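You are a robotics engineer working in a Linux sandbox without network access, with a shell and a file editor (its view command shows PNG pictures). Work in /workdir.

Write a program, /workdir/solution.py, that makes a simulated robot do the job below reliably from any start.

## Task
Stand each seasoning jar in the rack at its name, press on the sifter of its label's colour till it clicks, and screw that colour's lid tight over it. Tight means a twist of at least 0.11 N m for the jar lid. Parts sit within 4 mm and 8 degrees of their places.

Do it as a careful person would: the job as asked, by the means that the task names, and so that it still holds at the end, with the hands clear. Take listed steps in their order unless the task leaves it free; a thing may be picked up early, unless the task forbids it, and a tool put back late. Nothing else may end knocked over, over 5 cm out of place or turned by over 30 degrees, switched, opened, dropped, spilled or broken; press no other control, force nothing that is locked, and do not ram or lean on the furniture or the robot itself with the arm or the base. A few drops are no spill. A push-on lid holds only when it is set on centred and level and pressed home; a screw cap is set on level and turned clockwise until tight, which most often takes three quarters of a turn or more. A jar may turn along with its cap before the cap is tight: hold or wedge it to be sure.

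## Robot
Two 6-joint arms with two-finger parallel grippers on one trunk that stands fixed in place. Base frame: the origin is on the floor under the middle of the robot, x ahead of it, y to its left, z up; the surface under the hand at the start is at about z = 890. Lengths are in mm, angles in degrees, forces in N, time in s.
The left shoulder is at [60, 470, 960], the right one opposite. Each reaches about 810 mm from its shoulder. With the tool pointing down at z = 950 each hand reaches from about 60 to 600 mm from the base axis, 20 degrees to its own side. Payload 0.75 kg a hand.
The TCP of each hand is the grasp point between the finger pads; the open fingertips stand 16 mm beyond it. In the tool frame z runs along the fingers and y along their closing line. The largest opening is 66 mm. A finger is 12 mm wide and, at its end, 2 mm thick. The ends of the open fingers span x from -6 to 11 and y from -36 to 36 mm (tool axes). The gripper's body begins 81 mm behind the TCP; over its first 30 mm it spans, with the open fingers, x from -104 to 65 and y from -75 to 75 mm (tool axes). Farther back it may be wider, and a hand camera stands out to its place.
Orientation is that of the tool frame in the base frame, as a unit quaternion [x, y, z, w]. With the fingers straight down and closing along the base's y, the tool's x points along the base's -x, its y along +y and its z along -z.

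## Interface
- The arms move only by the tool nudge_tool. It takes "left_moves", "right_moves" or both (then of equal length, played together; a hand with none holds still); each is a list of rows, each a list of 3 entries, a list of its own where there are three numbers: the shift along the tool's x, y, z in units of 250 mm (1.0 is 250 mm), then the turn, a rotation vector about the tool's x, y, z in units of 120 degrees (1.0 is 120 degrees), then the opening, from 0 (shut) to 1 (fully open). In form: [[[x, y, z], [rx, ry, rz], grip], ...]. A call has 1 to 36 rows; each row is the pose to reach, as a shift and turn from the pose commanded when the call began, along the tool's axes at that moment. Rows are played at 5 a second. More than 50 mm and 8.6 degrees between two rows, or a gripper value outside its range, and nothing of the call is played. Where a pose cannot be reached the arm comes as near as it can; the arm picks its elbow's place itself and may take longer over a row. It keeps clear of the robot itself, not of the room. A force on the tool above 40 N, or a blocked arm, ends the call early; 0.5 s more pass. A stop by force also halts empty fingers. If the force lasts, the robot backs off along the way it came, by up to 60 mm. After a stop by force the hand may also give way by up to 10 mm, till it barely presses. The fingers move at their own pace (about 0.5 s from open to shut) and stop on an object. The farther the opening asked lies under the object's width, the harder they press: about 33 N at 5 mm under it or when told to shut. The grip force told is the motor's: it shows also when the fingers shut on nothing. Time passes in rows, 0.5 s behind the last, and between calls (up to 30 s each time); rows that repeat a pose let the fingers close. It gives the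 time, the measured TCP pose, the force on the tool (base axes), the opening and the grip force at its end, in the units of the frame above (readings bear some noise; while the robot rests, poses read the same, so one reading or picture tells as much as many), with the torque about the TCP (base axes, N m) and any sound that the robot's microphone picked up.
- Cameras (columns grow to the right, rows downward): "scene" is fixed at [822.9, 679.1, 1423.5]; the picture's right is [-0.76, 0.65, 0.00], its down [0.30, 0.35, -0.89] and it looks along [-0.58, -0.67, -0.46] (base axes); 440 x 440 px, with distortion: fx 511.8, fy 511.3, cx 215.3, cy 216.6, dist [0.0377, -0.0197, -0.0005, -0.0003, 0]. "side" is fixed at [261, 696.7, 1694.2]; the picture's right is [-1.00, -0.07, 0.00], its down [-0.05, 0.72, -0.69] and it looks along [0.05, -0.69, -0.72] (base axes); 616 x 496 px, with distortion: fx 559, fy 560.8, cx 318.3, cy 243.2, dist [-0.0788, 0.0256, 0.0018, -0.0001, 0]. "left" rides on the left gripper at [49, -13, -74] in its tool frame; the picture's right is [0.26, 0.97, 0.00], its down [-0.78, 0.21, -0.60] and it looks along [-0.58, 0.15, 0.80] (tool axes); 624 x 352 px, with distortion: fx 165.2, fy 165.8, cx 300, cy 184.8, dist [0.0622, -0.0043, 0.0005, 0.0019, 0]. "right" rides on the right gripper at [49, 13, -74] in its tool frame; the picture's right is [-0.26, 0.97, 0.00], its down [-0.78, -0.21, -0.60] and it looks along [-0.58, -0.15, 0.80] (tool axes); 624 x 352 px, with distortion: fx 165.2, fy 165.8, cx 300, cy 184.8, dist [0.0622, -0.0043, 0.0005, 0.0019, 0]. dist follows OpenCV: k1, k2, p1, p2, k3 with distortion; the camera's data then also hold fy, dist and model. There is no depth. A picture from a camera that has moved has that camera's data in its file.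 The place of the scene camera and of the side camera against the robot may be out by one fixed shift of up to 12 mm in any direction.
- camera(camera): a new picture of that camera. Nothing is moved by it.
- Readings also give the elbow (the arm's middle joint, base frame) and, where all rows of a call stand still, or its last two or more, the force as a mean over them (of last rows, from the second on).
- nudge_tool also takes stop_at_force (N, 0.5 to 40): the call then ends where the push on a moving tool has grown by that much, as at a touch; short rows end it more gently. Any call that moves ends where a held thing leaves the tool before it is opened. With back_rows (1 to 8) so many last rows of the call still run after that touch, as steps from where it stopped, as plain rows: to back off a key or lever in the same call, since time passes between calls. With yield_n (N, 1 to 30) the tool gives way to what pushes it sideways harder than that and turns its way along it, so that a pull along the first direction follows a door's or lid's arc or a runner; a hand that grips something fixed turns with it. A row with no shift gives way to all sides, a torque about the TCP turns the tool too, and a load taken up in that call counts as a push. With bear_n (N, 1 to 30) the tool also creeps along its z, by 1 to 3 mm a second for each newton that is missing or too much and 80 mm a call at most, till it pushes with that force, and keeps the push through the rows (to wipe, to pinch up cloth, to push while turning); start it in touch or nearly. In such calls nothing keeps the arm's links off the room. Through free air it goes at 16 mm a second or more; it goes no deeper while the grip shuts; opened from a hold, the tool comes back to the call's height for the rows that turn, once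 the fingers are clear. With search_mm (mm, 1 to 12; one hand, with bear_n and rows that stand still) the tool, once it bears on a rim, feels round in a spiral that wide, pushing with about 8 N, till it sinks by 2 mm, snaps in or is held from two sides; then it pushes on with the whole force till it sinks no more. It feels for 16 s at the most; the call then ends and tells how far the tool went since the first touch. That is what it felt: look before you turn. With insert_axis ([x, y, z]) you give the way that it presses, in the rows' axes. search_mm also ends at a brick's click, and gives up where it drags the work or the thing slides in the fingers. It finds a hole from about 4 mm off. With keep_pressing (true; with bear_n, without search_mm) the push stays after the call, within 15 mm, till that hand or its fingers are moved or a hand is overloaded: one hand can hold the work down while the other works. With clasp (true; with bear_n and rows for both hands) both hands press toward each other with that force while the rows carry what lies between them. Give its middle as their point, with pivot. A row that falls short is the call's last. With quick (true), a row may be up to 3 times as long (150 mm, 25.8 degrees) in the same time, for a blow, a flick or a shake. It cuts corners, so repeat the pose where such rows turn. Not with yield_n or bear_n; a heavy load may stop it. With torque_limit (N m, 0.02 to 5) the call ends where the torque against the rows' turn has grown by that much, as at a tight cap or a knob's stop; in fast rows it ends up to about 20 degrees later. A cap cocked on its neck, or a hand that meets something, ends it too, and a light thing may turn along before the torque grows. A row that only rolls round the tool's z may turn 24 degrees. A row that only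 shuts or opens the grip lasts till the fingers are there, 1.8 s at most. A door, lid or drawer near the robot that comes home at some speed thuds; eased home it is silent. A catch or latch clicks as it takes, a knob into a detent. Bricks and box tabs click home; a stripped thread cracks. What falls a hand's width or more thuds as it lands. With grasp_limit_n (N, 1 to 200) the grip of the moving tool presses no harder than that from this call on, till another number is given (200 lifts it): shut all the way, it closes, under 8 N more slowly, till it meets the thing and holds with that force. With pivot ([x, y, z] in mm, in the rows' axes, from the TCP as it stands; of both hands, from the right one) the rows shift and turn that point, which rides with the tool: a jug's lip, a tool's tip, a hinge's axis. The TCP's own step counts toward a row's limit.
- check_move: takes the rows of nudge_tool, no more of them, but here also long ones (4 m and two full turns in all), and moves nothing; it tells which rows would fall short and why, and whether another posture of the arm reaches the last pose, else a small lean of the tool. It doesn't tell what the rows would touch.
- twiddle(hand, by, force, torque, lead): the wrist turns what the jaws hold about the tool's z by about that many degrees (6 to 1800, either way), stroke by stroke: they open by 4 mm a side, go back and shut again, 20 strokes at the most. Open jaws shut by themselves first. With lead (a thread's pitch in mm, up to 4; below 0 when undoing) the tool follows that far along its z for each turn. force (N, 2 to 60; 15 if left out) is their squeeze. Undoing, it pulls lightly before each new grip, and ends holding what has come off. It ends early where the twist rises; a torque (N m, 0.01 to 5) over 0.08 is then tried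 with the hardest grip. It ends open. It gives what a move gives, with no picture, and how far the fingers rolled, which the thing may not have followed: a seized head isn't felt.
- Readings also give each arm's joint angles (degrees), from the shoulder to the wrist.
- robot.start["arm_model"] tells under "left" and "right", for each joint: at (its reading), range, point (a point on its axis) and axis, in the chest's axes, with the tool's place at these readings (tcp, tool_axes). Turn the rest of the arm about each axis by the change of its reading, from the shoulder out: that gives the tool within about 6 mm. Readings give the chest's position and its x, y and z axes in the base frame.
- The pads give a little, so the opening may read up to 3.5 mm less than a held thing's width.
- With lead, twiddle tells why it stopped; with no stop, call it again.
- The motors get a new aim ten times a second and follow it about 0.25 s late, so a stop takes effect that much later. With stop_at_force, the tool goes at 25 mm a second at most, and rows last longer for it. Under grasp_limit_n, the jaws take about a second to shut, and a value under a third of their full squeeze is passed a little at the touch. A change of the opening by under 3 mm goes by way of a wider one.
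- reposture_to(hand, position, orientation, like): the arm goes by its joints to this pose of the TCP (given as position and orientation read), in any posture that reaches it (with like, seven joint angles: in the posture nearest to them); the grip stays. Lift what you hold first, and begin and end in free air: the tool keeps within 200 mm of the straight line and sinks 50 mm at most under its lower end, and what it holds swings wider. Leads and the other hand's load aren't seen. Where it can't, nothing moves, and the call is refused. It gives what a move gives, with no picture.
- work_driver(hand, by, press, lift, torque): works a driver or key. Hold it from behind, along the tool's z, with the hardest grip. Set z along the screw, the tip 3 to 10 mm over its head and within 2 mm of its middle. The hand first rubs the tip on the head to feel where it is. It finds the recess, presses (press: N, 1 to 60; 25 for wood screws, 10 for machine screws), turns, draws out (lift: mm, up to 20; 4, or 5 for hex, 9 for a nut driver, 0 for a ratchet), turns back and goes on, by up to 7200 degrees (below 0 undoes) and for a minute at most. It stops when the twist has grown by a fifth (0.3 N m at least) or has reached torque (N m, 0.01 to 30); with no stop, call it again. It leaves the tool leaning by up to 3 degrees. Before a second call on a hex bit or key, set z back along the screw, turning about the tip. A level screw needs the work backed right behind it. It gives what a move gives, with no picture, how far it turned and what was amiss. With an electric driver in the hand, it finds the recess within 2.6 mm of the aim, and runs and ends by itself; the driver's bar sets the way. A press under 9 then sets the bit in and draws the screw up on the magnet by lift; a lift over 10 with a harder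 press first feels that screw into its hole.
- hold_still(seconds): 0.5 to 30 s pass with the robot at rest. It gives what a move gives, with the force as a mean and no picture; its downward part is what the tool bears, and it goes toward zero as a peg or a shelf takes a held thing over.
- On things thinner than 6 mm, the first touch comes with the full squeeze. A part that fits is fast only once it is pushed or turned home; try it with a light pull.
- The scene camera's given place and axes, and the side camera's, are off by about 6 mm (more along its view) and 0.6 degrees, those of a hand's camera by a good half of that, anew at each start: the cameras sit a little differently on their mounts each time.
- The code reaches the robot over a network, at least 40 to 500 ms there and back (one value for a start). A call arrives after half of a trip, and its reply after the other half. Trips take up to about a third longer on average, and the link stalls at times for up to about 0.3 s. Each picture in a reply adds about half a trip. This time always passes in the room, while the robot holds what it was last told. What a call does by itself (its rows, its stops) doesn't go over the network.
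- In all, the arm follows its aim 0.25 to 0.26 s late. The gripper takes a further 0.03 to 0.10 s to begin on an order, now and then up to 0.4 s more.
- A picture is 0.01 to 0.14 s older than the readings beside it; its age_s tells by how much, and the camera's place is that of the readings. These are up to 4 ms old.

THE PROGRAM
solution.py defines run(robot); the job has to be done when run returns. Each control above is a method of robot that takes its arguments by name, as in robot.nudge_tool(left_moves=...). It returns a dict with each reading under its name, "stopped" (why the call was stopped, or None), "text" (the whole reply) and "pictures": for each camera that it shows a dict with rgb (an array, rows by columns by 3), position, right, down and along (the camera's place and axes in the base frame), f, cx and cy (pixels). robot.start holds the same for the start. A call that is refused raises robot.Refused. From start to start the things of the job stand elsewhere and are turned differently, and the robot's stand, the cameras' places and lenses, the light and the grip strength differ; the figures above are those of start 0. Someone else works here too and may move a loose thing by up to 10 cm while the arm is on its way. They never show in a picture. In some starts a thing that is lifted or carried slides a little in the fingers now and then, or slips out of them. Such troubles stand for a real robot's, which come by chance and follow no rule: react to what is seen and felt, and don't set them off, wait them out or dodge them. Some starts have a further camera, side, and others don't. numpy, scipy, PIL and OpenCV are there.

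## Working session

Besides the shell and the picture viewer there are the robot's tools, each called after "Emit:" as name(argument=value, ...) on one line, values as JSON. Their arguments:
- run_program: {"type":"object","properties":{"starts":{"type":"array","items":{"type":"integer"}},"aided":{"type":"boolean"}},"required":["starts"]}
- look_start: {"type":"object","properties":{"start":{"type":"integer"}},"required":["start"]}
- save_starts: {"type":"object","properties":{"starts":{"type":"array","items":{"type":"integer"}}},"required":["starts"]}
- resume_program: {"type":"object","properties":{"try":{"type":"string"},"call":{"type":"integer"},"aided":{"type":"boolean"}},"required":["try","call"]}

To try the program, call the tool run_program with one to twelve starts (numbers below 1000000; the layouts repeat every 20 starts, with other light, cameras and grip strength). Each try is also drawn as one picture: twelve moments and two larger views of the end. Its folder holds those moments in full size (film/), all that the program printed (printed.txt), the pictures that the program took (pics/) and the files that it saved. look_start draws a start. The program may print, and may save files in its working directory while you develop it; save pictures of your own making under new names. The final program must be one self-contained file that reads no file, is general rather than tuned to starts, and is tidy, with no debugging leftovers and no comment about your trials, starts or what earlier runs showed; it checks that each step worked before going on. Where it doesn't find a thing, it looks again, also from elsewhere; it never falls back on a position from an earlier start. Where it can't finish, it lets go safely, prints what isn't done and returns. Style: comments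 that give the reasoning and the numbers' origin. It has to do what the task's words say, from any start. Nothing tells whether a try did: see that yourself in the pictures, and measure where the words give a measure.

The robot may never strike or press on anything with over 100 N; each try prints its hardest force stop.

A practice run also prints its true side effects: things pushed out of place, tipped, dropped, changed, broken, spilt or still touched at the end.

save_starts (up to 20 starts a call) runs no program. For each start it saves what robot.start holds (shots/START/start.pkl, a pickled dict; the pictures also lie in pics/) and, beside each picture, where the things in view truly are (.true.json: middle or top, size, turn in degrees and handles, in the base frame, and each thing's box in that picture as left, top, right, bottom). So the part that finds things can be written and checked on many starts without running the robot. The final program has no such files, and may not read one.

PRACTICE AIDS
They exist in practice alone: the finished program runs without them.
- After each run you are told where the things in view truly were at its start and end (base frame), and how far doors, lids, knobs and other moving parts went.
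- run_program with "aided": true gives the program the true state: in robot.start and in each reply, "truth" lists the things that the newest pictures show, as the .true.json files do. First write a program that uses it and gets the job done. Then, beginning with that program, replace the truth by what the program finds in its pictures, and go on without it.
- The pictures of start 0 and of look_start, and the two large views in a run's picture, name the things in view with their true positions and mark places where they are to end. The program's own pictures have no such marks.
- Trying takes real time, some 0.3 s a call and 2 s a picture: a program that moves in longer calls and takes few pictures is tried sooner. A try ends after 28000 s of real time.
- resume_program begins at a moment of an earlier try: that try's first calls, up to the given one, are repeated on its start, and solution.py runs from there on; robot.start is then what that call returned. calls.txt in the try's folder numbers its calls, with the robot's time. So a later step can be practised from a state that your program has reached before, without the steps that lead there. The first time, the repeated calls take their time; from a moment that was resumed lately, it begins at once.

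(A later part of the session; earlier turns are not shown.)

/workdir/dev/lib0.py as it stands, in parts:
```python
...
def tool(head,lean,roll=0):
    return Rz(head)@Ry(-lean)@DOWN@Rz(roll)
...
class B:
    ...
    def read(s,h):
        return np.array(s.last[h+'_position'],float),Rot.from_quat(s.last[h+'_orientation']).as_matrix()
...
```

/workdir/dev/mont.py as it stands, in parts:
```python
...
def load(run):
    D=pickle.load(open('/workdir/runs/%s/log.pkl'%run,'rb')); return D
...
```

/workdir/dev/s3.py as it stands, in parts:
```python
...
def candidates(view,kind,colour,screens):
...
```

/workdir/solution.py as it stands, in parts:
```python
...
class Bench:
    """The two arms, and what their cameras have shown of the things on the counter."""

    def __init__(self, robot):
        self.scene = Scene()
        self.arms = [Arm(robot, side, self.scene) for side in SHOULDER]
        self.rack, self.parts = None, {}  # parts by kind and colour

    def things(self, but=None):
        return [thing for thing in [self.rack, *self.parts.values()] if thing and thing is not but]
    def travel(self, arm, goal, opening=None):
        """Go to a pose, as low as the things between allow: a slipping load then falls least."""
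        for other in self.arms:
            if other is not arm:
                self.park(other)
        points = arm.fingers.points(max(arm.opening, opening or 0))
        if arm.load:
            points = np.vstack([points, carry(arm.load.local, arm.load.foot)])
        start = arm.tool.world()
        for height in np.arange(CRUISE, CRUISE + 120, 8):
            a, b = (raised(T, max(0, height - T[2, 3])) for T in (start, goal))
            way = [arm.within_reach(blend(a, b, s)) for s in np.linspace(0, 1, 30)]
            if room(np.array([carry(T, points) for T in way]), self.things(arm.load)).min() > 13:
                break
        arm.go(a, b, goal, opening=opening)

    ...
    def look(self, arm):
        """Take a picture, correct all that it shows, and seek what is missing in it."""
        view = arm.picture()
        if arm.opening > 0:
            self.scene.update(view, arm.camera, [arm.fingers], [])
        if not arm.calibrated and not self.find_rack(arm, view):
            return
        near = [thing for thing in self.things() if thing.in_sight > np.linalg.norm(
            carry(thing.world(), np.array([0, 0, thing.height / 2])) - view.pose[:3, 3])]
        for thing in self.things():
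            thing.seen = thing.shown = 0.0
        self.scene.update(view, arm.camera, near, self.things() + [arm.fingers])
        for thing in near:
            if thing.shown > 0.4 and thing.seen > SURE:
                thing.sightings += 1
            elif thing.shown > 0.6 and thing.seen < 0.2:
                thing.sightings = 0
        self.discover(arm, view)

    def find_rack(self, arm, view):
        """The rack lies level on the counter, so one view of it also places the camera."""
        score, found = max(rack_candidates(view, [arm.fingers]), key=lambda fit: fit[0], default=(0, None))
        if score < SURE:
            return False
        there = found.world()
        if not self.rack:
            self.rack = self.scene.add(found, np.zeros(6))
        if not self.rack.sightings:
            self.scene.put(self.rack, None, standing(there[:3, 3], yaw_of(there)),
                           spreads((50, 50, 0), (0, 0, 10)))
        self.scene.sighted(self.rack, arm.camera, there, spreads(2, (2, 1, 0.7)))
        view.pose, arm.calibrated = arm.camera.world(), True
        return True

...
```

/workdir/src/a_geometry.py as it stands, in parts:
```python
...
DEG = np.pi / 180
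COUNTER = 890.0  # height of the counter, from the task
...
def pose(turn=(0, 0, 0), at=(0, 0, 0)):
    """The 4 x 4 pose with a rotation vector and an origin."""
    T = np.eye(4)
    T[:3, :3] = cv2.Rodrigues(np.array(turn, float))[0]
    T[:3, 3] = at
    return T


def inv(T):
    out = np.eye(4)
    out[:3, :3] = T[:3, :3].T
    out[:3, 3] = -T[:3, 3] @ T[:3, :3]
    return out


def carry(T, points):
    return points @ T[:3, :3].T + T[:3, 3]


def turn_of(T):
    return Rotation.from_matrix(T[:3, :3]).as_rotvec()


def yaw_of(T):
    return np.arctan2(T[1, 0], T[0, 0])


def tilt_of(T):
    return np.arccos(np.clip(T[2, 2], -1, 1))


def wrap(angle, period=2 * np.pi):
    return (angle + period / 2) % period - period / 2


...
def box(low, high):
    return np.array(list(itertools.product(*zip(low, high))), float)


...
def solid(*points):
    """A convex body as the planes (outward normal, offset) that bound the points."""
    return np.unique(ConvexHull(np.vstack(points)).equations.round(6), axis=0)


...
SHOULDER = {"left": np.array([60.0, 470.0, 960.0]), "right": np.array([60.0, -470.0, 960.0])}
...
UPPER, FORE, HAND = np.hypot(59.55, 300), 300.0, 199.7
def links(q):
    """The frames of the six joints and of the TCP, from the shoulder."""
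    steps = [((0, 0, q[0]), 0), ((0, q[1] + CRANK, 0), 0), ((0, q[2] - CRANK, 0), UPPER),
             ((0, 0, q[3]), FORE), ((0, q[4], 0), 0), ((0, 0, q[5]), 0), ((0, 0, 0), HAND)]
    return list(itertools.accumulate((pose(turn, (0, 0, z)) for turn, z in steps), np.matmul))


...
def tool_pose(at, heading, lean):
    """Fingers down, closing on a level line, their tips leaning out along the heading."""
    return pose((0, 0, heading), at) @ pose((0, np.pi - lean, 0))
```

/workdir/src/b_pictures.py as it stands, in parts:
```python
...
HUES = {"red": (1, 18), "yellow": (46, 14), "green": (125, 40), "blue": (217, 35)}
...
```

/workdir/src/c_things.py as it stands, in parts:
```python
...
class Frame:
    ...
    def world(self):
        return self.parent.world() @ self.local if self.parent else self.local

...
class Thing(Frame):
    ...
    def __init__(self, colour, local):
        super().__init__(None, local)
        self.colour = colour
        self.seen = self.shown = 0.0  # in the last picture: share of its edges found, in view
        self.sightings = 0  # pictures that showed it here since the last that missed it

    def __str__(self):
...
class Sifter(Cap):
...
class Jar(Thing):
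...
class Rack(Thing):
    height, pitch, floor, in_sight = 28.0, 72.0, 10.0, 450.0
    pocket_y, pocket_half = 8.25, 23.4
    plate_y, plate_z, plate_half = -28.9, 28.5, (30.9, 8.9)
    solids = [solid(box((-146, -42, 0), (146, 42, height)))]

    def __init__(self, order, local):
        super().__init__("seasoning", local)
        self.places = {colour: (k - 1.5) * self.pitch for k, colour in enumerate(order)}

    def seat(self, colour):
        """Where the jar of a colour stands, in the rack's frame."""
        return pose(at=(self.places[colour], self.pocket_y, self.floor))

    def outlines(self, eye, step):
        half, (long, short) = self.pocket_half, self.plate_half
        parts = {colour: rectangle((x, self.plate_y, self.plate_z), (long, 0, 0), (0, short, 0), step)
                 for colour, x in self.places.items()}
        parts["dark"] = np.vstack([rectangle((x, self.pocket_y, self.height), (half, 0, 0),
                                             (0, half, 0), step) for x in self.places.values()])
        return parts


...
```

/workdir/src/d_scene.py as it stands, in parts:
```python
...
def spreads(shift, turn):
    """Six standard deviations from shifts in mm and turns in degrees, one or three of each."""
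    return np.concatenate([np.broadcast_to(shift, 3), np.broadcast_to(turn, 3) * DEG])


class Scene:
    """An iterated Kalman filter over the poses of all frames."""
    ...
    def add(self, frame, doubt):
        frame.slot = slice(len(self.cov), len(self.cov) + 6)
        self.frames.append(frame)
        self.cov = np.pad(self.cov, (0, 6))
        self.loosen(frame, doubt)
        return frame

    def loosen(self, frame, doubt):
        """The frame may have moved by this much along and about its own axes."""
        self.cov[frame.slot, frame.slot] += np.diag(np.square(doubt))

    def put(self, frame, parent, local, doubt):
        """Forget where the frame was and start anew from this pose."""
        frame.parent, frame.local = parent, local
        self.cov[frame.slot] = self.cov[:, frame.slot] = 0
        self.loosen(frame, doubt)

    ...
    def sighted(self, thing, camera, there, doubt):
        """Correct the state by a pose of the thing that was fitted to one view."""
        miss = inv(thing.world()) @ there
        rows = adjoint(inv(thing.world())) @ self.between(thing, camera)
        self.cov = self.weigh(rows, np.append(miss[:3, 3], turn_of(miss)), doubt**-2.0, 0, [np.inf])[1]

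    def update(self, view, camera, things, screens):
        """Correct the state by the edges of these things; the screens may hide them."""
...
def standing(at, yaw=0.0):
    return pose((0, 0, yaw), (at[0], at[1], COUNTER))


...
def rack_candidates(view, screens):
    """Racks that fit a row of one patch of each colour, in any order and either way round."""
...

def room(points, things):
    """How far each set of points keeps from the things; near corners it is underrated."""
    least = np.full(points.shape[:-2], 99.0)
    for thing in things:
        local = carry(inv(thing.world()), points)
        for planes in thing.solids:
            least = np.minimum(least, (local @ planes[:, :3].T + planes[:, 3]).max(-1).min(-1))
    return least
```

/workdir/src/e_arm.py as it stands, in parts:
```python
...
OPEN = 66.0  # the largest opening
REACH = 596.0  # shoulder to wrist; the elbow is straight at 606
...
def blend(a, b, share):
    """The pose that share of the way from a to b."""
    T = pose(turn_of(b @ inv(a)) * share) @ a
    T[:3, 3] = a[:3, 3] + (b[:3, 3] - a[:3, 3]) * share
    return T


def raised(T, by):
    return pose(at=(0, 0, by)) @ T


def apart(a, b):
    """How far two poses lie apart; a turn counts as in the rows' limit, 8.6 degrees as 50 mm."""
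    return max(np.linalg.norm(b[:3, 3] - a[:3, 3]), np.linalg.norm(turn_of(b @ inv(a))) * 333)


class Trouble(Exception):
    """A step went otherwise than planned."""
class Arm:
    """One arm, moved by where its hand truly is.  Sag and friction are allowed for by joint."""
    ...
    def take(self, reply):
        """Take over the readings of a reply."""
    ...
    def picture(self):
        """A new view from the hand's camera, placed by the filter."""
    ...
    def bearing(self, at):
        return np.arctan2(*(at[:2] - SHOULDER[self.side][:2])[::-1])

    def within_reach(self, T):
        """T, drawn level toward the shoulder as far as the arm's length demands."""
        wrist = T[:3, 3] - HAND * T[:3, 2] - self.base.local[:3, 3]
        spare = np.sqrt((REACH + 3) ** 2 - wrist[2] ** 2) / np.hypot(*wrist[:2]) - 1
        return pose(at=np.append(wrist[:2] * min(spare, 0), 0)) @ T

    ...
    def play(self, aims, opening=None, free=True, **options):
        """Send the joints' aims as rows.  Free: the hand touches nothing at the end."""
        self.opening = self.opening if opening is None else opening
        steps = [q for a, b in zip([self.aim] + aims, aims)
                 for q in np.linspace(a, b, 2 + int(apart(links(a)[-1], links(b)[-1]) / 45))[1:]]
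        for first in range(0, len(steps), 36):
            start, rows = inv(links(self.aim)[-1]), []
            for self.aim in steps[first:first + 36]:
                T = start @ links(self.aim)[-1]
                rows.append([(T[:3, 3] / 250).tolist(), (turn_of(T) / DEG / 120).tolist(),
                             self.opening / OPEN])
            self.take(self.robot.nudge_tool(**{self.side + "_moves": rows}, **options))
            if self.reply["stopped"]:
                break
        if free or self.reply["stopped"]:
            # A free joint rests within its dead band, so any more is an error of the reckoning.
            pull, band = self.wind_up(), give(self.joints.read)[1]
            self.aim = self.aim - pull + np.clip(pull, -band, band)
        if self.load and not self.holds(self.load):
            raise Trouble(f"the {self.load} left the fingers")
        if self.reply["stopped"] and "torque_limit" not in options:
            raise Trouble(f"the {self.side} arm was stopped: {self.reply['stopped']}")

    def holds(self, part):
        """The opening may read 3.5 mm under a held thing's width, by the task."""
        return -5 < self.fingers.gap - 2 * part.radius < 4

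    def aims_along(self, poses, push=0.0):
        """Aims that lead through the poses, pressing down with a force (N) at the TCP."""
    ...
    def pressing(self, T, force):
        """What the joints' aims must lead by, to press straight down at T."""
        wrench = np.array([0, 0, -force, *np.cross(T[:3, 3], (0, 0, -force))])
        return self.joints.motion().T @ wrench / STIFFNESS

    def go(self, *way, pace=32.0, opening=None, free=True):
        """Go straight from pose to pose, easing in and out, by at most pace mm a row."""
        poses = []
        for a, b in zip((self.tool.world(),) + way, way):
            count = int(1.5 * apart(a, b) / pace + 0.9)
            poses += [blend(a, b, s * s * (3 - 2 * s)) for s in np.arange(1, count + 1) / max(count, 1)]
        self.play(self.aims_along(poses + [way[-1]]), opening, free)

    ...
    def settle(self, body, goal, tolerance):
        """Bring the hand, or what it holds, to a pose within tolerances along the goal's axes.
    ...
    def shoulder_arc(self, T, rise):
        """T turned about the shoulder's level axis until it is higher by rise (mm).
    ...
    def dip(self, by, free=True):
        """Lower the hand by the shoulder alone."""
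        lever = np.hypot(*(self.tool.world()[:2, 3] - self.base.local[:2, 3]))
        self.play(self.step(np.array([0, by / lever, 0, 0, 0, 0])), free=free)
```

View /tmp/m.png

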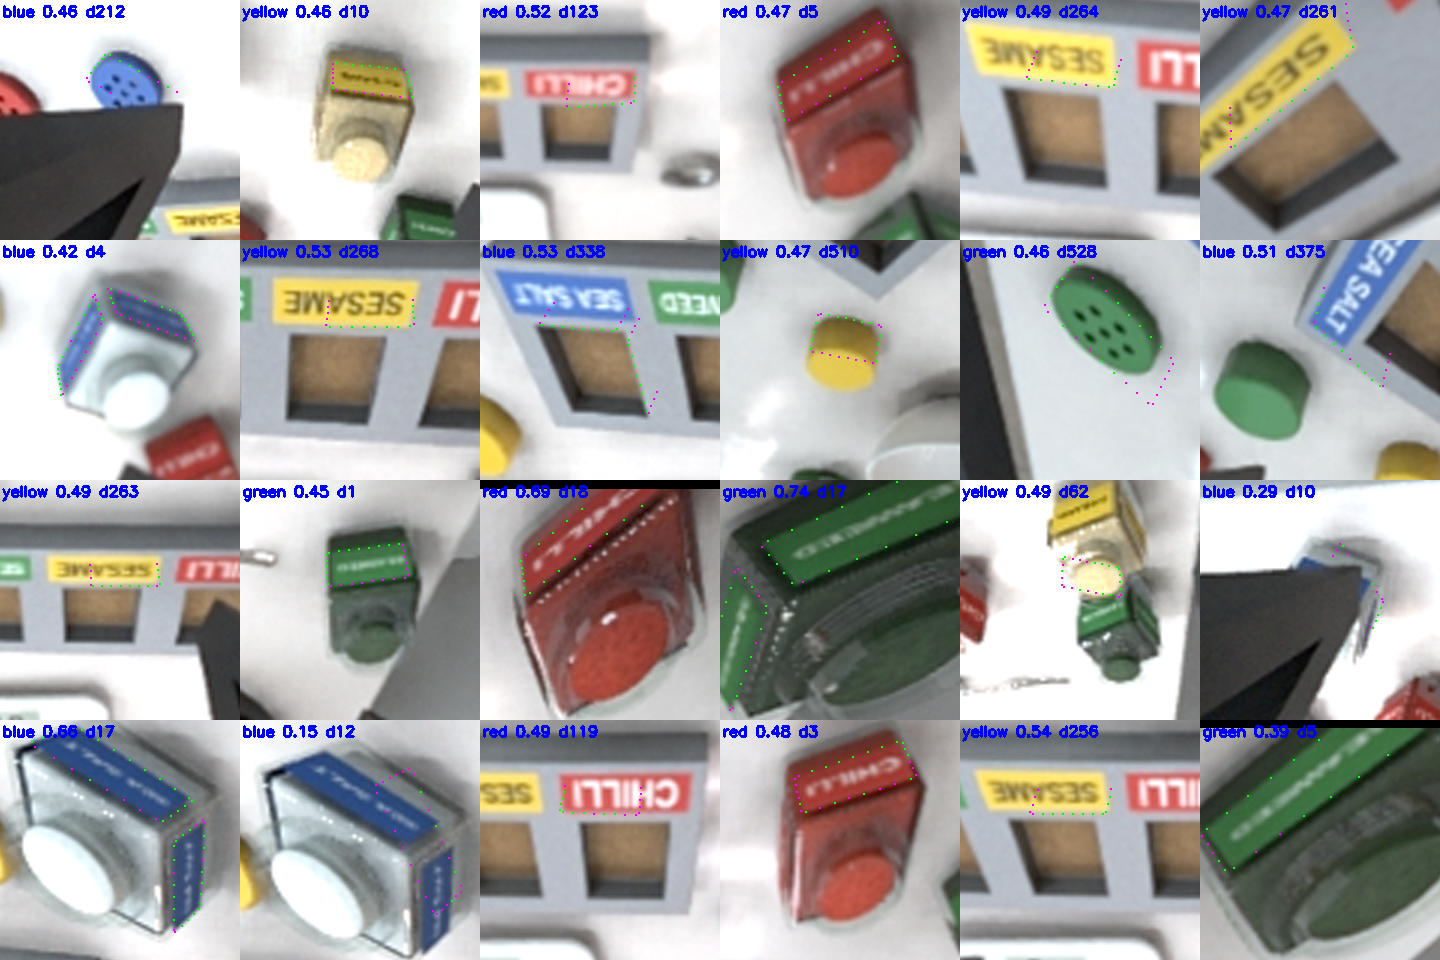

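```bash
cd /workdir; python3 - <<'E'
def sub(path,a,b):
    s=open(path).read(); assert s.count(a)==1,(path,a,s.count(a)); open(path,'w').write(s.replace(a,b))
sub('src/c_things.py','''        self.sightings = 0  # pictures that showed it here since the last that missed it
''','''        self.belief = 0.0  # the sum of what pictures showed of it here, beyond chance
''')
sub('src/e_arm.py','''            start, rows = inv(links(self.aim)[-1]), []
            for self.aim in steps[first:first + 36]:
                T = start @ links(self.aim)[-1]
                rows.append([(T[:3, 3] / 250).tolist(), (turn_of(T) / DEG / 120).tolist(),
                             self.opening / OPEN])
            self.take(self.robot.nudge_tool(**{self.side + "_moves": rows}, **options))
''','''            some, start = steps[first:first + 36], inv(links(self.aim)[-1])
            rows = [[(T[:3, 3] / 250).tolist(), (turn_of(T) / DEG / 120).tolist(), self.opening / OPEN]
                    for T in (start @ links(q)[-1] for q in some)]
            self.take(self.robot.nudge_tool(**{self.side + "_moves": rows}, **options))
            self.aim = some[-1]
''')
E
cat > src/f_bench.py <<'E'
# ----------------------------------------------------------------------------------- looking

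# Where the left hand looks from (TCP, heading and lean in degrees); the right one mirrors it.
# Together the views cover the counter within reach, from above all that stands there, and
# their postures differ enough to show each joint's error.  The first ones span the middle.
STATIONS = [((360, 130, 1120), -20, 25), ((440, 130, 1110), -15, 25), ((400, 60, 1060), -70, 30),
            ((290, 130, 1080), -20, 10), ((280, 300, 1080), -20, 10), ((350, 340, 1090), -10, 15),
            ((420, 340, 1090), -10, 20), ((490, 320, 1080), -10, 30)]
PARKED = ((300, 380, 1080), -20, 10)  # clear of the other arm's work
CRUISE = 1005.0  # the lowest TCP on a way: a hand passes over crockery, a jar over the rack
CHANCE, SURE = 0.35, 0.3  # the share of its edges that a wrong fit finds; the belief to act on


def station(side, at, heading, lean):
    sign = 1 if side == "left" else -1
    return tool_pose(np.multiply(at, (1, sign, 1)), sign * heading * DEG, lean * DEG)


class Bench:
    """The two arms, and what their cameras have shown of the things on the counter."""

    def __init__(self, robot):
        self.scene = Scene()
        self.arms = [Arm(robot, side, self.scene) for side in SHOULDER]
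        self.rack, self.parts = None, {}  # parts by kind and colour
        self.ground = []  # places where things have stood, so that the counter lies between them

    def things(self, but=None):
        return [thing for thing in [self.rack, *self.parts.values()] if thing and thing is not but]

    def travel(self, arm, goal, opening=None):
        """Go to a pose, as low as the things between allow: a slipping load then falls least."""
        for other in self.arms:
            if other is not arm:
                self.park(other)
        points = arm.fingers.points(max(arm.opening, opening or 0))
        if arm.load:
            points = np.vstack([points, carry(arm.load.local, arm.load.foot)])
        start = arm.tool.world()
        for height in np.arange(CRUISE, CRUISE + 120, 8):
            a, b = (raised(T, max(0, height - T[2, 3])) for T in (start, goal))
            way = [arm.within_reach(blend(a, b, s)) for s in np.linspace(0, 1, 30)]
            if room(np.array([carry(T, points) for T in way]), self.things(arm.load)).min() > 13:
                break
        arm.go(a, b, goal, opening=opening)

    def park(self, arm):
        now, goal = arm.tool.world(), station(arm.side, *PARKED)
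        if apart(now, goal) > 80:
            arm.go(raised(now, max(0, goal[2, 3] - now[2, 3])), goal)

    def look(self, arm):
        """Take a picture, correct all that it shows, and seek what is missing in it."""
        view = arm.picture()
        if arm.opening > 0:
            self.scene.update(view, arm.camera, [arm.fingers], [])
        if not (arm.calibrated and self.rack.belief):
            self.find_rack(arm, view)
        if not arm.calibrated:
            return
        near = [thing for thing in self.things() if thing.in_sight > np.linalg.norm(
            carry(thing.world(), np.array([0, 0, thing.height / 2])) - view.pose[:3, 3])]
        for thing in self.things():
            thing.seen = thing.shown = 0.0
        self.scene.update(view, arm.camera, near, self.things() + [arm.fingers])
        for thing in near:
            gone = thing.shown > 0.6 and thing.seen < 0.2
            thing.belief = 0 if gone else np.clip(thing.belief + thing.shown * (thing.seen - CHANCE), 0, 1)
        self.discover(arm, view)

    def find_rack(self, arm, view):
        """The rack lies level on the counter, so one view of it also places the camera."""
        fits = rack_candidates(view, self.held_by(self.rack) + [arm.fingers])
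        score, found = max(fits, key=lambda fit: fit[0], default=(0, None))
        if score < 0.55:  # the plates alone, with the pockets on the wrong side, score about half
            return
        there = found.world()
        if not self.rack:
            self.rack = self.scene.add(found, np.zeros(6))
        if not self.rack.belief:
            self.scene.put(self.rack, None, standing(there[:3, 3], yaw_of(there)),
                           spreads((50, 50, 0), (0, 0, 10)))
        self.scene.sighted(self.rack, arm.camera, there, spreads(2, (2, 1, 0.7)))
        view.pose, arm.calibrated, self.rack.belief = arm.camera.world(), True, SURE

    def held_by(self, thing):
        return [part for part in self.parts.values() if thing and part.parent is thing]

    def outdoes(self, key, score):
        """Whether a fit of this score says more about a part than all earlier pictures."""
        part = self.parts.get(key)
        return score - CHANCE > 0.1 + (0 if not part else np.inf if part.parent else part.belief)

    def discover(self, arm, view):
        """Seek the parts that are still unknown, in doubt, or gone from their places."""
        sure = [thing for thing in self.things() if thing.belief >= SURE or thing.parent]
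        fits = [fit for key in itertools.product((Jar, Sifter, Lid), HUES)
                if self.parts.get(key) not in sure
                for fit in candidates(view, *key, sure + [arm.fingers])]
        for score, found in sorted(fits, key=lambda fit: -fit[0]):
            key, there = (type(found), found.colour), found.world()
            free = room(carry(there, np.array([[0, 0, 5.0]])), sure) > found.radius - 4
            if free and self.outdoes(key, score):
                if key not in self.parts:
                    self.parts[key] = self.scene.add(found, np.zeros(6))
                part, turn = self.parts[key], 20 if key[0] is Jar else 0
                self.scene.put(part, None, there, spreads((20, 20, 0), (0, 0, turn)))
                self.scene.sighted(part, arm.camera, there, spreads((2, 2, 50), (90, 90, 4)))
                part.belief = score - CHANCE
                sure.append(part)

    def look_from(self, arm, T):
        self.travel(arm, T, OPEN)
        self.look(arm)

    def look_at(self, at, turn):
        """Look at a place from the nearer arm, so that it shows ahead of the fingers."""
        arm = min(self.arms, key=lambda arm: np.linalg.norm(at - SHOULDER[arm.side]))
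        heading = arm.bearing(at) + turn * DEG
        self.look_from(arm, tool_pose((at[0] - 60 * np.cos(heading), at[1] - 60 * np.sin(heading),
                                       COUNTER + 180), heading, 25 * DEG))

    def sweep(self):
        """Look from each station in turn; the caller stops when it has seen enough."""
        for arm in self.arms:
            for place in STATIONS:
                yield self.look_from(arm, station(arm.side, *place))

    def survey(self):
        """Look over the whole counter.  Only the rack calibrates an arm, so it must be found."""
        for _ in range(2):
            list(self.sweep())
            if all(arm.calibrated for arm in self.arms):
                self.ground = [thing.world()[:2, 3] for thing in self.things() if thing.belief >= SURE]
                return
        raise Trouble("the rack was not found")

    def locate(self, find):
        """The thing that find() gives, once it is surely where it is thought to be."""
        for number, _ in enumerate(itertools.chain([None], self.sweep())):
            thing = find()
            if thing and (thing.belief or not number):
                for turn in (0, 45, -45):
                    if thing.belief < SURE:
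                        self.look_at(thing.world()[:3, 3], turn)
                if thing.belief >= SURE:
                    return thing
        raise Trouble("it was not found")
E
cat > src/g_plan.py <<'E'
# ---------------------------------------------------------------------------------- planning

PINCH = (4, 0, 10)  # where the pads take a part, in the tool frame: near their tips
LEANS, HEADINGS = np.arange(0, 41, 5) * DEG, np.arange(72) * 5 * DEG
# The hand's poses round a point that it pinches, by lean and heading.
GRIPS = np.array([[tool_pose((0, 0, 0), heading, lean) @ inv(pose(at=PINCH)) for heading in HEADINGS]
                  for lean in LEANS])


def opening_for(part):
    return min(OPEN, 2 * part.radius + 18)


class Planner(Bench):
    """Chooses arm and grip.  Neither arm spans the counter, unless its hand leans far out."""

    def strain(self, arm, part, at, lift=25):
        """By lean and heading, how awkward it is to hold the part at a pose; inf if impossible."""
        poses = raised(at, part.pinch) @ GRIPS
        wrist = poses[..., :3, 3] - HAND * poses[..., :3, 2] + (0, 0, lift) - arm.base.local[:3, 3]
        stretch = np.linalg.norm(wrist, axis=-1)
        turn = wrap(yaw_of(at) + HEADINGS - arm.bearing(at[:3, 3]))
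        possible = (stretch < REACH) & (np.abs(turn) < 80 * DEG)
        points = arm.fingers.points(opening_for(part)) @ poses[possible][:, :3, :3].transpose(0, 2, 1)
        others = [thing for thing in self.things(part) if thing.parent is None
                  or np.linalg.norm((thing.world() - at)[:2, 3]) > 10]  # not what it goes onto
        space = np.zeros(possible.shape)
        space[possible] = room(points + poses[possible][:, None, :3, 3], others)
        # A nearly straight arm is hard to steer, and a folded one comes near its own base.
        cost = ((np.maximum(stretch - 565, 280 - stretch).clip(0) / 15) ** 2
                + (turn / (45 * DEG)) ** 2 + ((14 - space).clip(0) / 4) ** 2)
        return np.where(space > 3, cost, np.inf)

    def leg(self, arm, part, start, goal):
        """The best way for an arm to carry a part: its cost, the grip, and the part's turn."""
        # A lean of 25 degrees keeps the hand off the tall things behind, and the view open.
        cost = (self.strain(arm, part, start)[:, :, None] + self.strain(arm, part, goal)[:, None]
                + ((LEANS / DEG - 25)[:, None, None] / 10) ** 2)
        turns = HEADINGS - HEADINGS[:, None]
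        if isinstance(part, Jar):  # it is square
            cost[:, np.abs(wrap(turns, np.pi / 2)) > DEG] = np.inf
        lean, i, j = np.unravel_index(cost.argmin(), cost.shape)
        return cost.min(), raised(GRIPS[lean, i], part.pinch), pose((0, 0, turns[i, j]))

    def free_spots(self, part):
        """Places to put a part down, the roomiest first: among the parts, before the rack."""
        ground = np.array(self.ground)
        grid = np.array(list(itertools.product(*(np.arange(a, b, 15) for a, b in
                                                 zip(ground.min(0), ground.max(0))))))
        edges = ConvexHull(ground).equations
        inside = (grid @ edges[:, :2].T + edges[:, 2]).max(1) < 0
        grid = grid[inside & (grid[:, 0] < self.rack.world()[0, 3] - 20)]
        space = room(np.insert(grid, 2, COUNTER - 1e-3, axis=1)[:, None], self.things(part))
        space -= np.linalg.norm(part.foot, axis=1).max()
        return [grid[k] for k in np.argsort(-space) if space[k] > 6]

    def plan(self, part, goal):
        """Arm, grip, turn, and a spot on the counter if the part has to change hands there."""
        start = part.world()
        ways = []
        for arm in self.arms:
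            cost, grip, turn = self.leg(arm, part, start, goal)
            ways.append((cost, arm, grip, turn, None))
        if min(way[0] for way in ways) > 7:
            first, second = (min(self.arms, key=lambda arm: arm.stretch(T)) for T in (start, goal))
            spots = [at for at in self.free_spots(part) if all(
                np.linalg.norm(at - SHOULDER[arm.side][:2]) < 640 for arm in (first, second))]
            for at in spots[:20]:
                # Turned so that the second hand has only to swing about its shoulder.
                spot = standing(at, yaw_of(goal) + second.bearing(at) - second.bearing(goal[:3, 3]))
                cost, grip, turn = self.leg(first, part, start, spot)
                ways.append((4 + cost + self.leg(second, part, spot, goal)[0], first, grip, turn, spot))
        cost, *way = min(ways, key=lambda way: way[0])
        if cost == np.inf:
            raise Trouble(f"no hand can take the {part} to its place")
        return way

    def plan_strokes(self, lid):
        """Arm, grip at the start of a stroke, and the stroke's angle, for the fewest strokes."""
        ways = []
        for arm in self.arms:
            at = pose((0, 0, arm.bearing(lid.world()[:3, 3])), lid.world()[:3, 3])
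            for lean, costs in enumerate(self.strain(arm, lid, at, 0)):
                fine = costs - (wrap(HEADINGS) / (45 * DEG)) ** 2 < 2.5
                # Up to 14 steps, 70 degrees, to either side of the arm's own direction.
                ahead, behind = (np.argmin(np.append(fine[side * np.arange(15)], False)) - 1
                                 for side in (1, -1))
                if ahead + behind >= 6:
                    ways.append((144 / (ahead + behind) + LEANS[lean] / (12 * DEG), arm,
                                 inv(lid.world()) @ raised(at, lid.pinch) @ GRIPS[lean, ahead],
                                 HEADINGS[ahead + behind]))
        if not ways:
            raise Trouble(f"no hand can turn the {lid}")
        return min(ways, key=lambda way: way[0])[1:]
E
cat > src/h_job.py <<'E'
# --------------------------------------------------------------------------------------- job

HOVER = 45.0  # above a grip, the whole part shows ahead of the fingers
# Heights over the jar's underside, measured in pictures: the underside of a sifter that has
# clicked, and that of a lid where it meets the thread and where it is tight.
SIFTER_HOME, THREAD_START, LID_HOME = 70.4, 65.5, 58.5
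PITCH = 3.4


def swung(T, axis, angle):
    """T turned about the upright line through a point."""
    return pose((0, 0, angle), axis) @ pose(at=-axis) @ T


class Job(Planner):
    def part(self, kind, colour):
        return self.locate(lambda: self.parts.get((kind, colour)))

    def check(self, arm, part, doubt):
        """Look whether a part is where it is thought to be, give or take a doubt."""
        for widen in (1, 3):
            self.scene.loosen(part, doubt * widen)
            self.look(arm)
            if part.seen > CHANCE:
                return
        part.belief = 0
        raise Trouble(f"the {part} is not where it was thought to be")

    def approach(self, arm, part, grip):
        """Bring the open fingers round a part.  Someone may move it while they are on the way."""
        planned = part.world()
        self.travel(arm, raised(planned @ grip, HOVER), opening_for(part))
        for height, tolerance in ((HOVER, 4), (0, 1.5)):
            self.check(arm, part, spreads((1.5, 1.5, 0), (0, 0, 2 * isinstance(part, Jar))))
            moved = inv(planned) @ part.world()
            if np.linalg.norm(moved[:3, 3]) > 12 or abs(yaw_of(moved)) > 15 * DEG:
                raise Trouble(f"the {part} has been moved")
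            arm.settle(arm.tool, arm.within_reach(raised(part.world() @ grip, height)),
                       spreads(tolerance, tolerance))
            if height:
                arm.go(part.world() @ grip, pace=15)

    def pick(self, arm, part, grip):
        self.approach(arm, part, grip)
        arm.grip(0, grasp_limit_n=200)
        if not arm.holds(part):
            part.belief = 0
            raise Trouble(f"the fingers missed the {part}")
        self.scene.put(part, arm.tool, inv(arm.tool.world()) @ part.world(), np.zeros(6))
        arm.load = part
        arm.go(raised(arm.tool.world(), 20), pace=15)
        self.check(arm, part, spreads(2, 3))

    def release(self, arm, parent, local, doubt):
        """Open the fingers and leave upward; the part now rests at this pose."""
        part, arm.load = arm.load, None
        self.scene.put(part, parent, local, doubt)
        arm.play(arm.aims_along([arm.tool.world()] * 2), free=False)  # else the hand springs off
        arm.grip(opening_for(part))
        arm.go(raised(arm.tool.world(), 35), pace=15)

    def lower(self, arm, height):
        """Let the load down until its underside is at this height, and a little beyond."""
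        for _ in range(3):
            left = arm.load.world()[2, 3] - height
            if left > 0.8:
                arm.go(raised(arm.tool.world(), -left - 1), pace=8, free=False)
        self.check(arm, arm.load, spreads(1, 1.5))
        return arm.load.world()[2, 3] - height < 3

    def set_down(self, arm, spot):
        part = arm.load
        self.travel(arm, raised(spot, 15) @ inv(part.local))
        self.check(arm, part, spreads(2, 3))
        arm.settle(part, raised(spot, 12), spreads(4, 2.5))
        self.lower(arm, COUNTER)
        now, turn = part.world(), 2 * isinstance(part, Jar)
        self.release(arm, None, standing(now[:3, 3], yaw_of(now)), spreads((3, 3, 0), (0, 0, turn)))
        self.look(arm)

    def fetch(self, part, goal):
        """Take a part in the hand that reaches goal(); gives that arm and the turned goal."""
        for _ in range(3):
            arm, grip, turn, spot = self.plan(self.locate(lambda: part), goal())
            self.pick(arm, part, grip)
            if spot is None:
                return arm, lambda: goal() @ turn
            self.set_down(arm, spot @ turn)
        raise Trouble(f"the {part} did not get within reach")

    def line_up(self, arm, goal, rise, onto):
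        """Hold the load so that a dip by rise brings it to goal(), which lies on a thing."""
        part = arm.load
        self.travel(arm, raised(goal(), rise + 14) @ inv(part.local))
        self.check(arm, part, spreads(2, 3))
        if max(thing.seen for thing in (onto, self.rack)) < CHANCE:
            self.rack.belief = 0
            raise Trouble(f"the {onto} is not where it was thought to be")
        arm.go(arm.shoulder_arc(goal(), rise) @ inv(part.local), pace=10)
        # A jar has 1.4 mm and 3 degrees of play in its pocket, and the caps no more on the jar.
        tolerance = spreads((0.5, 0.5, 2), (1.2, 1.2, 0.8 if isinstance(part, Jar) else 5))
        for _ in range(4):
            arm.settle(part, arm.shoulder_arc(goal(), rise), tolerance)
            self.check(arm, part, spreads(0.3, 0.5))
            miss = inv(arm.shoulder_arc(goal(), rise)) @ part.world()
            if np.abs(np.append(miss[:3, 3], turn_of(miss)) / tolerance).max() < 1.6:
                break
        arm.heard = ""
        return part.world()[2, 3] - goal()[2, 3]

    def rack_jar(self, colour):
        jar, seat = self.part(Jar, colour), self.rack.seat(colour)
        self.locate(lambda: self.rack)
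        arm, mouth = self.fetch(jar, lambda: raised(self.rack.world() @ seat, Rack.height - Rack.floor))
        for _ in range(4):
            arm.dip(self.line_up(arm, mouth, 6, self.rack) + 8, free=False)
            self.check(arm, jar, spreads(1, 1.5))
            if jar.world()[2, 3] < mouth()[2, 3] - 3 and self.lower(arm, COUNTER + Rack.floor):
                self.release(arm, self.rack, seat, spreads((0.8, 0.8, 0.2), (0.3, 0.3, 2)))
                return self.confirm(arm, jar)
        raise Trouble(f"the {jar} does not go into its pocket")

    def confirm(self, arm, part):
        """See that a part has stayed where it was let go."""
        self.look(arm)
        if part.shown > 0.2 and part.seen < 0.25:
            self.lose(part)
            raise Trouble(f"the {part} did not stay in its place")

    def lose(self, part):
        now = part.world()
        self.scene.put(part, None, standing(now[:3, 3], yaw_of(now)), spreads((3, 3, 0), 0))
        part.belief = 0

    def press_sifter(self, colour):
        sifter, jar = self.part(Sifter, colour), self.parts[Jar, colour]
        self.locate(lambda: self.rack)
        arm, mouth = self.fetch(sifter, lambda: raised(jar.world(), Jar.height))
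        for _ in range(4):
            arm.dip(self.line_up(arm, mouth, 5, jar) + 4, free=False)
            resting = arm.aim
            for force in (4, 8, 12, 16):  # much more would slide the fingers down the sifter
                if "snap" not in arm.heard:
                    arm.play([resting + arm.pressing(arm.tool.world(), force)] * 3, free=False)
            arm.play(list(np.linspace(arm.aim, resting, 3)), free=False)
            if "snap" in arm.heard:
                self.release(arm, jar, pose(at=(0, 0, SIFTER_HOME)), spreads(0.3, (0.5, 0.5, 0)))
                return self.confirm(arm, sifter)
        raise Trouble(f"the {sifter} does not click")

    def screw_lid(self, colour):
        lid, jar = self.parts.get((Lid, colour)), self.parts[Jar, colour]
        self.locate(lambda: self.rack)
        if not lid or lid.parent is not jar:
            lid = self.part(Lid, colour)
            self.set_lid(lid, jar)
        self.tighten(lid, jar)

    def set_lid(self, lid, jar):
        arm, thread = self.fetch(lid, lambda: raised(jar.world(), THREAD_START))
        rise = SIFTER_HOME + Sifter.height + 4 - THREAD_START
        for _ in range(4):
            arm.dip(self.line_up(arm, thread, rise, jar) + 3, free=False)
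            self.check(arm, lid, spreads(1, 1.5))
            if lid.world()[2, 3] < thread()[2, 3] + 3:
                self.release(arm, jar, pose(at=(0, 0, THREAD_START)), spreads((0.5, 0.5, 1.5), (1, 1, 0)))
                return self.confirm(arm, lid)
        raise Trouble(f"the {lid} does not go over its jar")

    def tighten(self, lid, jar):
        """Turn the lid in strokes.  The square pocket keeps the jar from turning along."""
        arm, grip, stroke = self.plan_strokes(lid)
        self.approach(arm, lid, grip)
        stops = 0
        for _ in range(int(1200 * DEG / stroke) + 2):
            arm.grip(0, free=False, grasp_limit_n=GRIP_N)
            if not arm.holds(lid):
                raise Trouble(f"the fingers missed the {lid}")
            start, axis = arm.tool.world(), lid.world()[:3, 3]
            angles = np.linspace(0, stroke, int(stroke / (5 * DEG)) + 1)
            arm.play(arm.aims_along([raised(swung(start, axis, -a), -PITCH * a / (2 * np.pi))
                                     for a in angles[1:]], 2), free=False, torque_limit=TWIST)
            turned = yaw_of(start @ inv(arm.tool.world()))
            stops = stops + 1 if arm.reply["stopped"] else 0
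            self.note_stroke(arm, lid, turned)
            arm.play(arm.aims_along([arm.tool.world()] * 2), free=False)
            arm.grip(opening_for(lid))
            lid.local[2, 3] = max(LID_HOME, lid.local[2, 3] - PITCH * turned / (2 * np.pi))
            if stops > 1 and turned < 30 * DEG and lid.local[2, 3] < LID_HOME + 1.5:
                return arm.go(raised(arm.tool.world(), 35), pace=15)
            home = lid.world() @ grip
            arm.play(arm.aims_along([swung(home, axis, -a) for a in
                                     np.linspace(turned, 0, int(abs(turned) / (7 * DEG)) + 2)] + [home]))
            self.check(arm, lid, spreads((0.2, 0.2, 0.5), 0))
            arm.settle(arm.tool, lid.world() @ grip, spreads(2, 2))
        raise Trouble(f"the {lid} does not come tight")

    def note_stroke(self, arm, lid, turned):
        pass

    def free_hands(self):
        """After a trouble: put down what is still held, open, and rise clear."""
        for arm in self.arms:
            part = arm.load
            if part and arm.holds(part):
                spots = sorted(self.free_spots(part)[:60], key=lambda at: np.linalg.norm(at - SHOULDER[arm.side][:2]))
                self.set_down(arm, standing(spots[0], yaw_of(part.world()) + arm.bearing(spots[0])
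                                            - arm.bearing(part.world()[:3, 3])))
            elif part:
                arm.load = None
                self.lose(part)
            if arm.opening == 0:
                arm.grip(OPEN)
            if arm.tool.world()[2, 3] < CRUISE - 5:
                arm.go(raised(arm.tool.world(), CRUISE - arm.tool.world()[2, 3]), pace=15)

    def attempt(self, step, *arguments):
        """Try a step a few times, each time from free hands; tells whether it was done."""
        for _ in range(5):
            try:
                self.free_hands()
                step(*arguments)
                return True
            except (Trouble, self.arms[0].robot.Refused) as trouble:
                print(f"{step.__name__} {' '.join(arguments)}: {trouble}")
        return False


GRIP_N, TWIST = 24, 0.2


def run(robot):
    job = Job(robot)
    if not job.attempt(job.survey):
        print("Not done: nothing was moved, since the rack was not found.")
        return
    # The pocket farthest from the jars is filled first, so that no jar need pass over another.
    jars = [part.world()[:3, 3] for part in job.parts.values() if isinstance(part, Jar)]
    colours = sorted(HUES, key=lambda colour: -sum(
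        np.linalg.norm((job.rack.world() @ job.rack.seat(colour))[:3, 3] - at) for at in jars))
    for step, what in ((job.rack_jar, "is not in the rack"), (job.press_sifter, "has no sifter"),
                       (job.screw_lid, "has no tight lid")):
        done = [colour for colour in colours if job.attempt(step, colour)]
        for colour in set(colours) - set(done):
            print(f"Not done: the {colour} jar {what}; its later steps are left out.")
        colours = done
    for arm in job.arms:
        job.attempt(lambda: job.park(arm))
E
cat > dev/p2.py <<'E'
exec(open('/workdir/dev/core.py').read())
class R:
    Refused=Exception
for k in range(20):
    r=R(); r.start=pickle.load(open('/workdir/shots/%d/start.pkl'%k,'rb')); j=Job(r)
    for t in world(pickle.load(open('/workdir/dev/lay.pkl','rb'))[k]):
        j.scene.add(t,np.zeros(6)); t.belief=1
        if isinstance(t,Rack): j.rack=t
        else: j.parts[type(t),t.colour]=t
    j.ground=[t.world()[:2,3] for t in j.things()]
    cols=sorted(HUES,key=lambda c:(j.rack.world()@j.rack.seat(c))[1,3]); out=''; t0=time.time()
    for kind,z in ((Jar,0),(Sifter,SIFTER_HOME),(Lid,THREAD_START)):
        out+=' |'
        for c in cols:
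            p=j.parts[kind,c]; seat=j.rack.world()@j.rack.seat(c); goal=raised(seat,{Jar:18,Sifter:78,Lid:THREAD_START}[kind]); out+=' '
            try:
                for n in range(3):
                    arm,grip,turn,spot=j.plan(p,goal); lean=180-tilt_of(grip)/DEG
                    cost=j.leg(arm,p,p.world(),goal if spot is None else spot)[0]
                    out+='%s%d:%.0f'%(arm.side[0],round(lean),cost)
                    if spot is None: break
                    p.local=spot@turn; out+='>'
            except Trouble as e: out+='FAIL'
            p.parent=j.rack; p.local=raised(j.rack.seat(c),z)
            if kind is Lid:
                arm,grip,st=j.plan_strokes(p); out+='(%s%d/%d)'%(arm.side[0],round(180-tilt_of(grip)/DEG),round(st/DEG))
    print(k,out,'%.0fs'%(time.time()-t0))
E
python3 dev/p2.py
```

```text
Still running in the background as job /tmp/bash_jobs.1000/c4bfb1a886c1 (pid 2930).
```

```bash
cat /tmp/bash_jobs.1000/c4bfb1a886c1/stdout /tmp/bash_jobs.1000/c4bfb1a886c1/stderr; top -bn1 | head -12
```

```text
0  | l25:0>r25:0 l35:2 l25:0 l25:0 | r35:1 r25:0 l25:0 l35:1 | r25:0(r0/140) r25:0(l40/80) r35:3(l35/120) r25:0>l25:0(l10/115) 31s
1  | l25:0>r25:0 l40:3 l30:1 l25:0 | r30:0 r35:1 l30:0 l40:3 | r25:0(r25/120) r35:1(l40/60) r25:0>l30:0(l35/95) l40:6(l25/110) 22s
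2  | l25:0 l25:0 l25:0 l25:0 | l25:0 l25:0 l25:0 l25:0 | r25:0(r30/120) l35:2(l10/115) r25:0>l25:0(l10/110) r25:0>l25:0(l10/105) 43s
3  | FAIL l40:5 l30:0 l25:0 | r25:0 r25:0 r30:0 l25:0 | r25:0(r0/140) r25:0(r20/75) r30:0(l40/105) r40:5(l25/120) 9s
4  | r35:2 l35:1 l25:0 l25:0 | r25:0 r25:0 l25:0 l25:0 | r25:0(r5/140) r25:0(l40/95) r35:3(l20/100) r25:0>l25:0(l10/110) 20s
5  | l25:0>r35:2 l40:3 l30:1 l25:0 | r35:2 l40:3 l30:0 l25:0 | r35:2(r40/80) r25:0>l40:3(l40/40) r25:0>l30:0(l40/100) r25:0>l25:0(l25/100) 40s
6  | l40:5 l30:1 l25:0 l25:0 | r25:0 l30:0 l25:0 l25:0 | r25:0(r0/140) r25:0(l40/105) r35:1(l20/115) r25:0>l25:0(l10/115) 29s
7  | r40:3 l40:3 l30:0 l25:0 | l25:0>r25:0 r25:0 r30:0 l25:0 | r25:0(r0/140) r25:0(r15/90) r30:1(l30/95) r40:5(l15/105) 25s
8  | l25:0>r25:0 l35:2 l25:1 l25:0 | l25:0>r25:0 l35:2 l25:0 l25:0 | r25:0(r30/110) r35:2(l40/75) r25:0>l25:0(l30/100) r25:0>l25:0(l10/110) 39s
9  | FAIL l40:4 l30:1 l25:0 | r25:0 r25:0 l30:0 l25:0 | r25:0(r5/140) r25:0(r25/65) r35:2(l40/105) r25:0>l25:0(l20/110) 21s
10  | r40:5 l40:2 l25:0 l25:0 | r25:0 r30:0 r40:2 l25:0 | r25:0(r25/130) r30:1(l40/65) r35:5(l30/115) r25:0>l25:0(l10/125) 24s
11  | FAIL l35:2 l30:1 l25:0 | r40:4 l35:1 l25:0 l25:0 | r40:3(r40/50) r25:0>l35:1(l40/80) r25:0>l25:0(l30/95) r25:0>l25:0(l20/105) 24s
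12  | FAIL l35:2 l30:0 l25:0 | r35:1 l35:2 l30:0 l25:0 | r35:1(r40/90) r25:0>l35:2(l40/75) r25:0>l30:0(l40/105) l35:1(l20/105) 29s
13  | l35:1 l25:0 l25:0 l25:0 | r25:0 l25:0 l25:0 l25:0 | r25:0(r5/140) r25:0(l25/110) l35:2(l10/115) r25:0>l25:0(l10/110) 27s
14  | l40:3 l30:1 l25:0 l25:0 | r35:1 r25:0 l25:0 l35:1 | r25:0(r0/140) r25:0(l35/105) r35:2(l15/110) r20:1>l25:0(l10/105) 28s
15  | l40:4 l30:1 l25:0 l25:0 | r30:0 l30:0 l30:1 l25:0 | r25:0(r35/110) r35:3(l40/105) r25:0>l25:0(l20/125) r25:0>l25:0(l10/115) 42s
16  | l40:4 l30:1 l25:0 l25:0 | r25:0 r25:0 l25:0 l30:0 | r25:0(r0/140) r25:0(l35/105) r30:1(l15/120) r25:0>l25:0(l10/115) 28s
17  | l25:0>r25:0 l35:2 l25:0 l25:0 | r25:0 r25:0 l25:0 l25:0 | r25:0(r0/140) r25:0(r15/80) r30:0(l35/120) r40:4(l10/120) 26s
18  | r35:2 l25:0>r30:1 l35:2 l25:0 | r25:0 r25:0 r30:1 l35:1 | r25:0(r5/140) r25:0(r25/60) r30:2(l40/80) r25:0>l25:0(l35/120) 23s
19  | l25:0>r25:0 l40:5 l30:1 l25:0 | l25:0>r25:0 r25:0 l30:1 l25:0 | r25:0(r15/140) r25:0(r25/50) r35:3(l40/100) r25:0>l25:0(l25/115) 47s
top - 16:23:29 up  2:12,  0 users,  load average: 0.03, 0.30, 0.42
Tasks: 78 total, 1 running, 77 sleep, 0 d-sleep, 0 stopped, 0 zombie
%Cpu(s):  0.0 us,  4.8 sy,  0.0 ni, 92.9 id,  0.0 wa,  0.0 hi,  0.0 si,  2.4 st 
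MiB Mem :   3984.8 total,   3810.5 free,    259.7 used,     77.5 buff/cache     
MiB Swap:      0.0 total,      0.0 free,      0.0 used.   3725.1 avail Mem 

  PID USER      PR  NI    VIRT    RES    SHR S  %CPU  %MEM     TIME+ COMMAND
    1 root      10 -10   65308  13140  10052 S   0.0   0.3   0:21.66 process_a+
    2 root      20   0       0      0      0 S   0.0   0.0   0:00.00 kthreadd
    3 root      20   0       0      0      0 S   0.0   0.0   0:00.00 pool_work+
    4 root       0 -20       0      0      0 I   0.0   0.0   0:00.00 kworker/R+
    5 root       0 -20       0      0      0 I   0.0   0.0   0:00.00 kworker/R+
```

```bash
cd /workdir; cat > dev/ed.py <<'E'
def sub(path,a,b):
    path='/workdir/src/'+path if '/' not in path else path
    s=open(path).read(); assert s.count(a)==1,(path,a[:60],s.count(a)); open(path,'w').write(s.replace(a,b))
def between(path,a,b,new):
    path='/workdir/src/'+path if '/' not in path else path
    s=open(path).read(); assert s.count(a)==1,(path,a,s.count(a)); i=s.index(a); j=s.index(b,i+1) if b else len(s); open(path,'w').write(s[:i]+new+s[j:])
E
python3 - <<'E'
exec(open('/workdir/dev/ed.py').read())
between('d_scene.py','def room(',None,'''def room(points, things, enough=20.0):
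    """How far each set of points keeps from the things, up to enough; less near corners."""
    least = np.full(points.shape[:-1], enough)
    for thing in things:
        local = carry(inv(thing.world()), points)
        near = ((local[..., 2] < thing.height + enough)
                & (np.abs(local[..., :2]) < thing.foot.max(0)[:2] + enough).all(-1))
        for planes in thing.solids:
            least[near] = np.minimum(least[near], (local[near] @ planes[:, :3].T + planes[:, 3]).max(-1))
    return least.min(-1)
''')
sub('c_things.py','''    solids = [solid(box((-146, -42, 0), (146, 42, height)))]
''','''    foot = box((-146, -42, 0), (146, 42, 0))
    solids = [solid(foot, foot + (0, 0, height))]
''')
sub('g_plan.py','''self.things(part))
        space -=''','''self.things(part), 60.0)
        space -=''')
sub('g_plan.py','2 * part.radius + 18','2 * part.radius + 15')
sub('g_plan.py','''            at = pose((0, 0, arm.bearing(lid.world()[:3, 3])), lid.world()[:3, 3])
            for lean, costs in enumerate(self.strain(arm, lid, at, 0)):
                fine = costs - (wrap(HEADINGS) / (45 * DEG)) ** 2 < 2.5
''','''            at = pose((0, 0, arm.bearing(lid.world()[:3, 3])), lid.world()[:3, 3])
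            sink = lid.local[2, 3] - LID_HOME
            for lean, costs in enumerate(self.strain(arm, lid, raised(at, -sink), sink)):
                fine = costs - (wrap(HEADINGS) / (45 * DEG)) ** 2 < 4
''')
sub('f_bench.py',"sure) > found.radius - 4","sure, 30.0) > found.radius - 4")
s=open('/workdir/dev/p2.py').read()
s=s.replace("        for c in cols:\n","        if kind is Lid: cols=sorted(cols,key=lambda c:-min(a.stretch(j.rack.world()@j.rack.seat(c)) for a in j.arms))\n        for c in cols:\n")
s=s.replace("out+='FAIL'","out+='FAIL'; print([(tuple(a),[int(np.linalg.norm(a-S[:2])) for S in SHOULDER.values()]) for a in np.array(j.free_spots(p),int) if abs(a[1])<130][:8])")
s=s.replace("for k in range(20):","for k in (map(int,sys.argv[1:]) if sys.argv[1:] else range(20)):")
open('/workdir/dev/p2.py','w').write(s)
E
timeout 500 python3 dev/p2.py 2>&1 | sed 's/np.int64//g'
```

```text
0  | l25:0>r25:0 l35:2 l25:0 l25:0 | r35:1 r25:0 l25:0 l35:1 | r35:2(l25/75) r25:0(r25/75) r25:0>l25:0(l15/95) r25:0(r20/95) 6s
1  | l25:0>r25:0 l40:3 l30:1 l25:0 | r30:0 r35:1 l30:0 l40:3 | r35:1(r30/40) r25:0>l30:0(l30/50) r25:0(r30/105) l40:6(l25/95) 5s
2  | l25:0 l25:0 l25:0 l25:0 | l25:0 l25:0 l25:0 l25:0 | r25:0(r35/130) l35:2(l15/95) r25:0>l25:0(l10/85) r25:0>l25:0(l25/90) 8s
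[]
3  | FAIL l40:5 l30:0 l25:0 | r25:0 r25:0 r30:0 l25:0 | r30:0(l30/55) r40:5(l20/100) r25:0(r15/90) r25:0(r20/95) 2s
4  | r35:2 l35:1 l25:0 l25:0 | r25:0 r25:0 l25:0 l25:0 | r25:0(r25/70) r35:3(l20/70) r25:0(r10/95) r25:0>l25:0(l15/90) 4s
Traceback (most recent call last):
  File "/workdir/dev/p2.py", line 27, in <module>
    arm,grip,st=j.plan_strokes(p); out+='(%s%d/%d)'%(arm.side[0],round(180-tilt_of(grip)/DEG),round(st/DEG))
                ~~~~~~~~~~~~~~^^^
  File "/workdir/src/g_plan.py", line 94, in plan_strokes
    raise Trouble(f"no hand can turn the {lid}")
Trouble: no hand can turn the green lid
```

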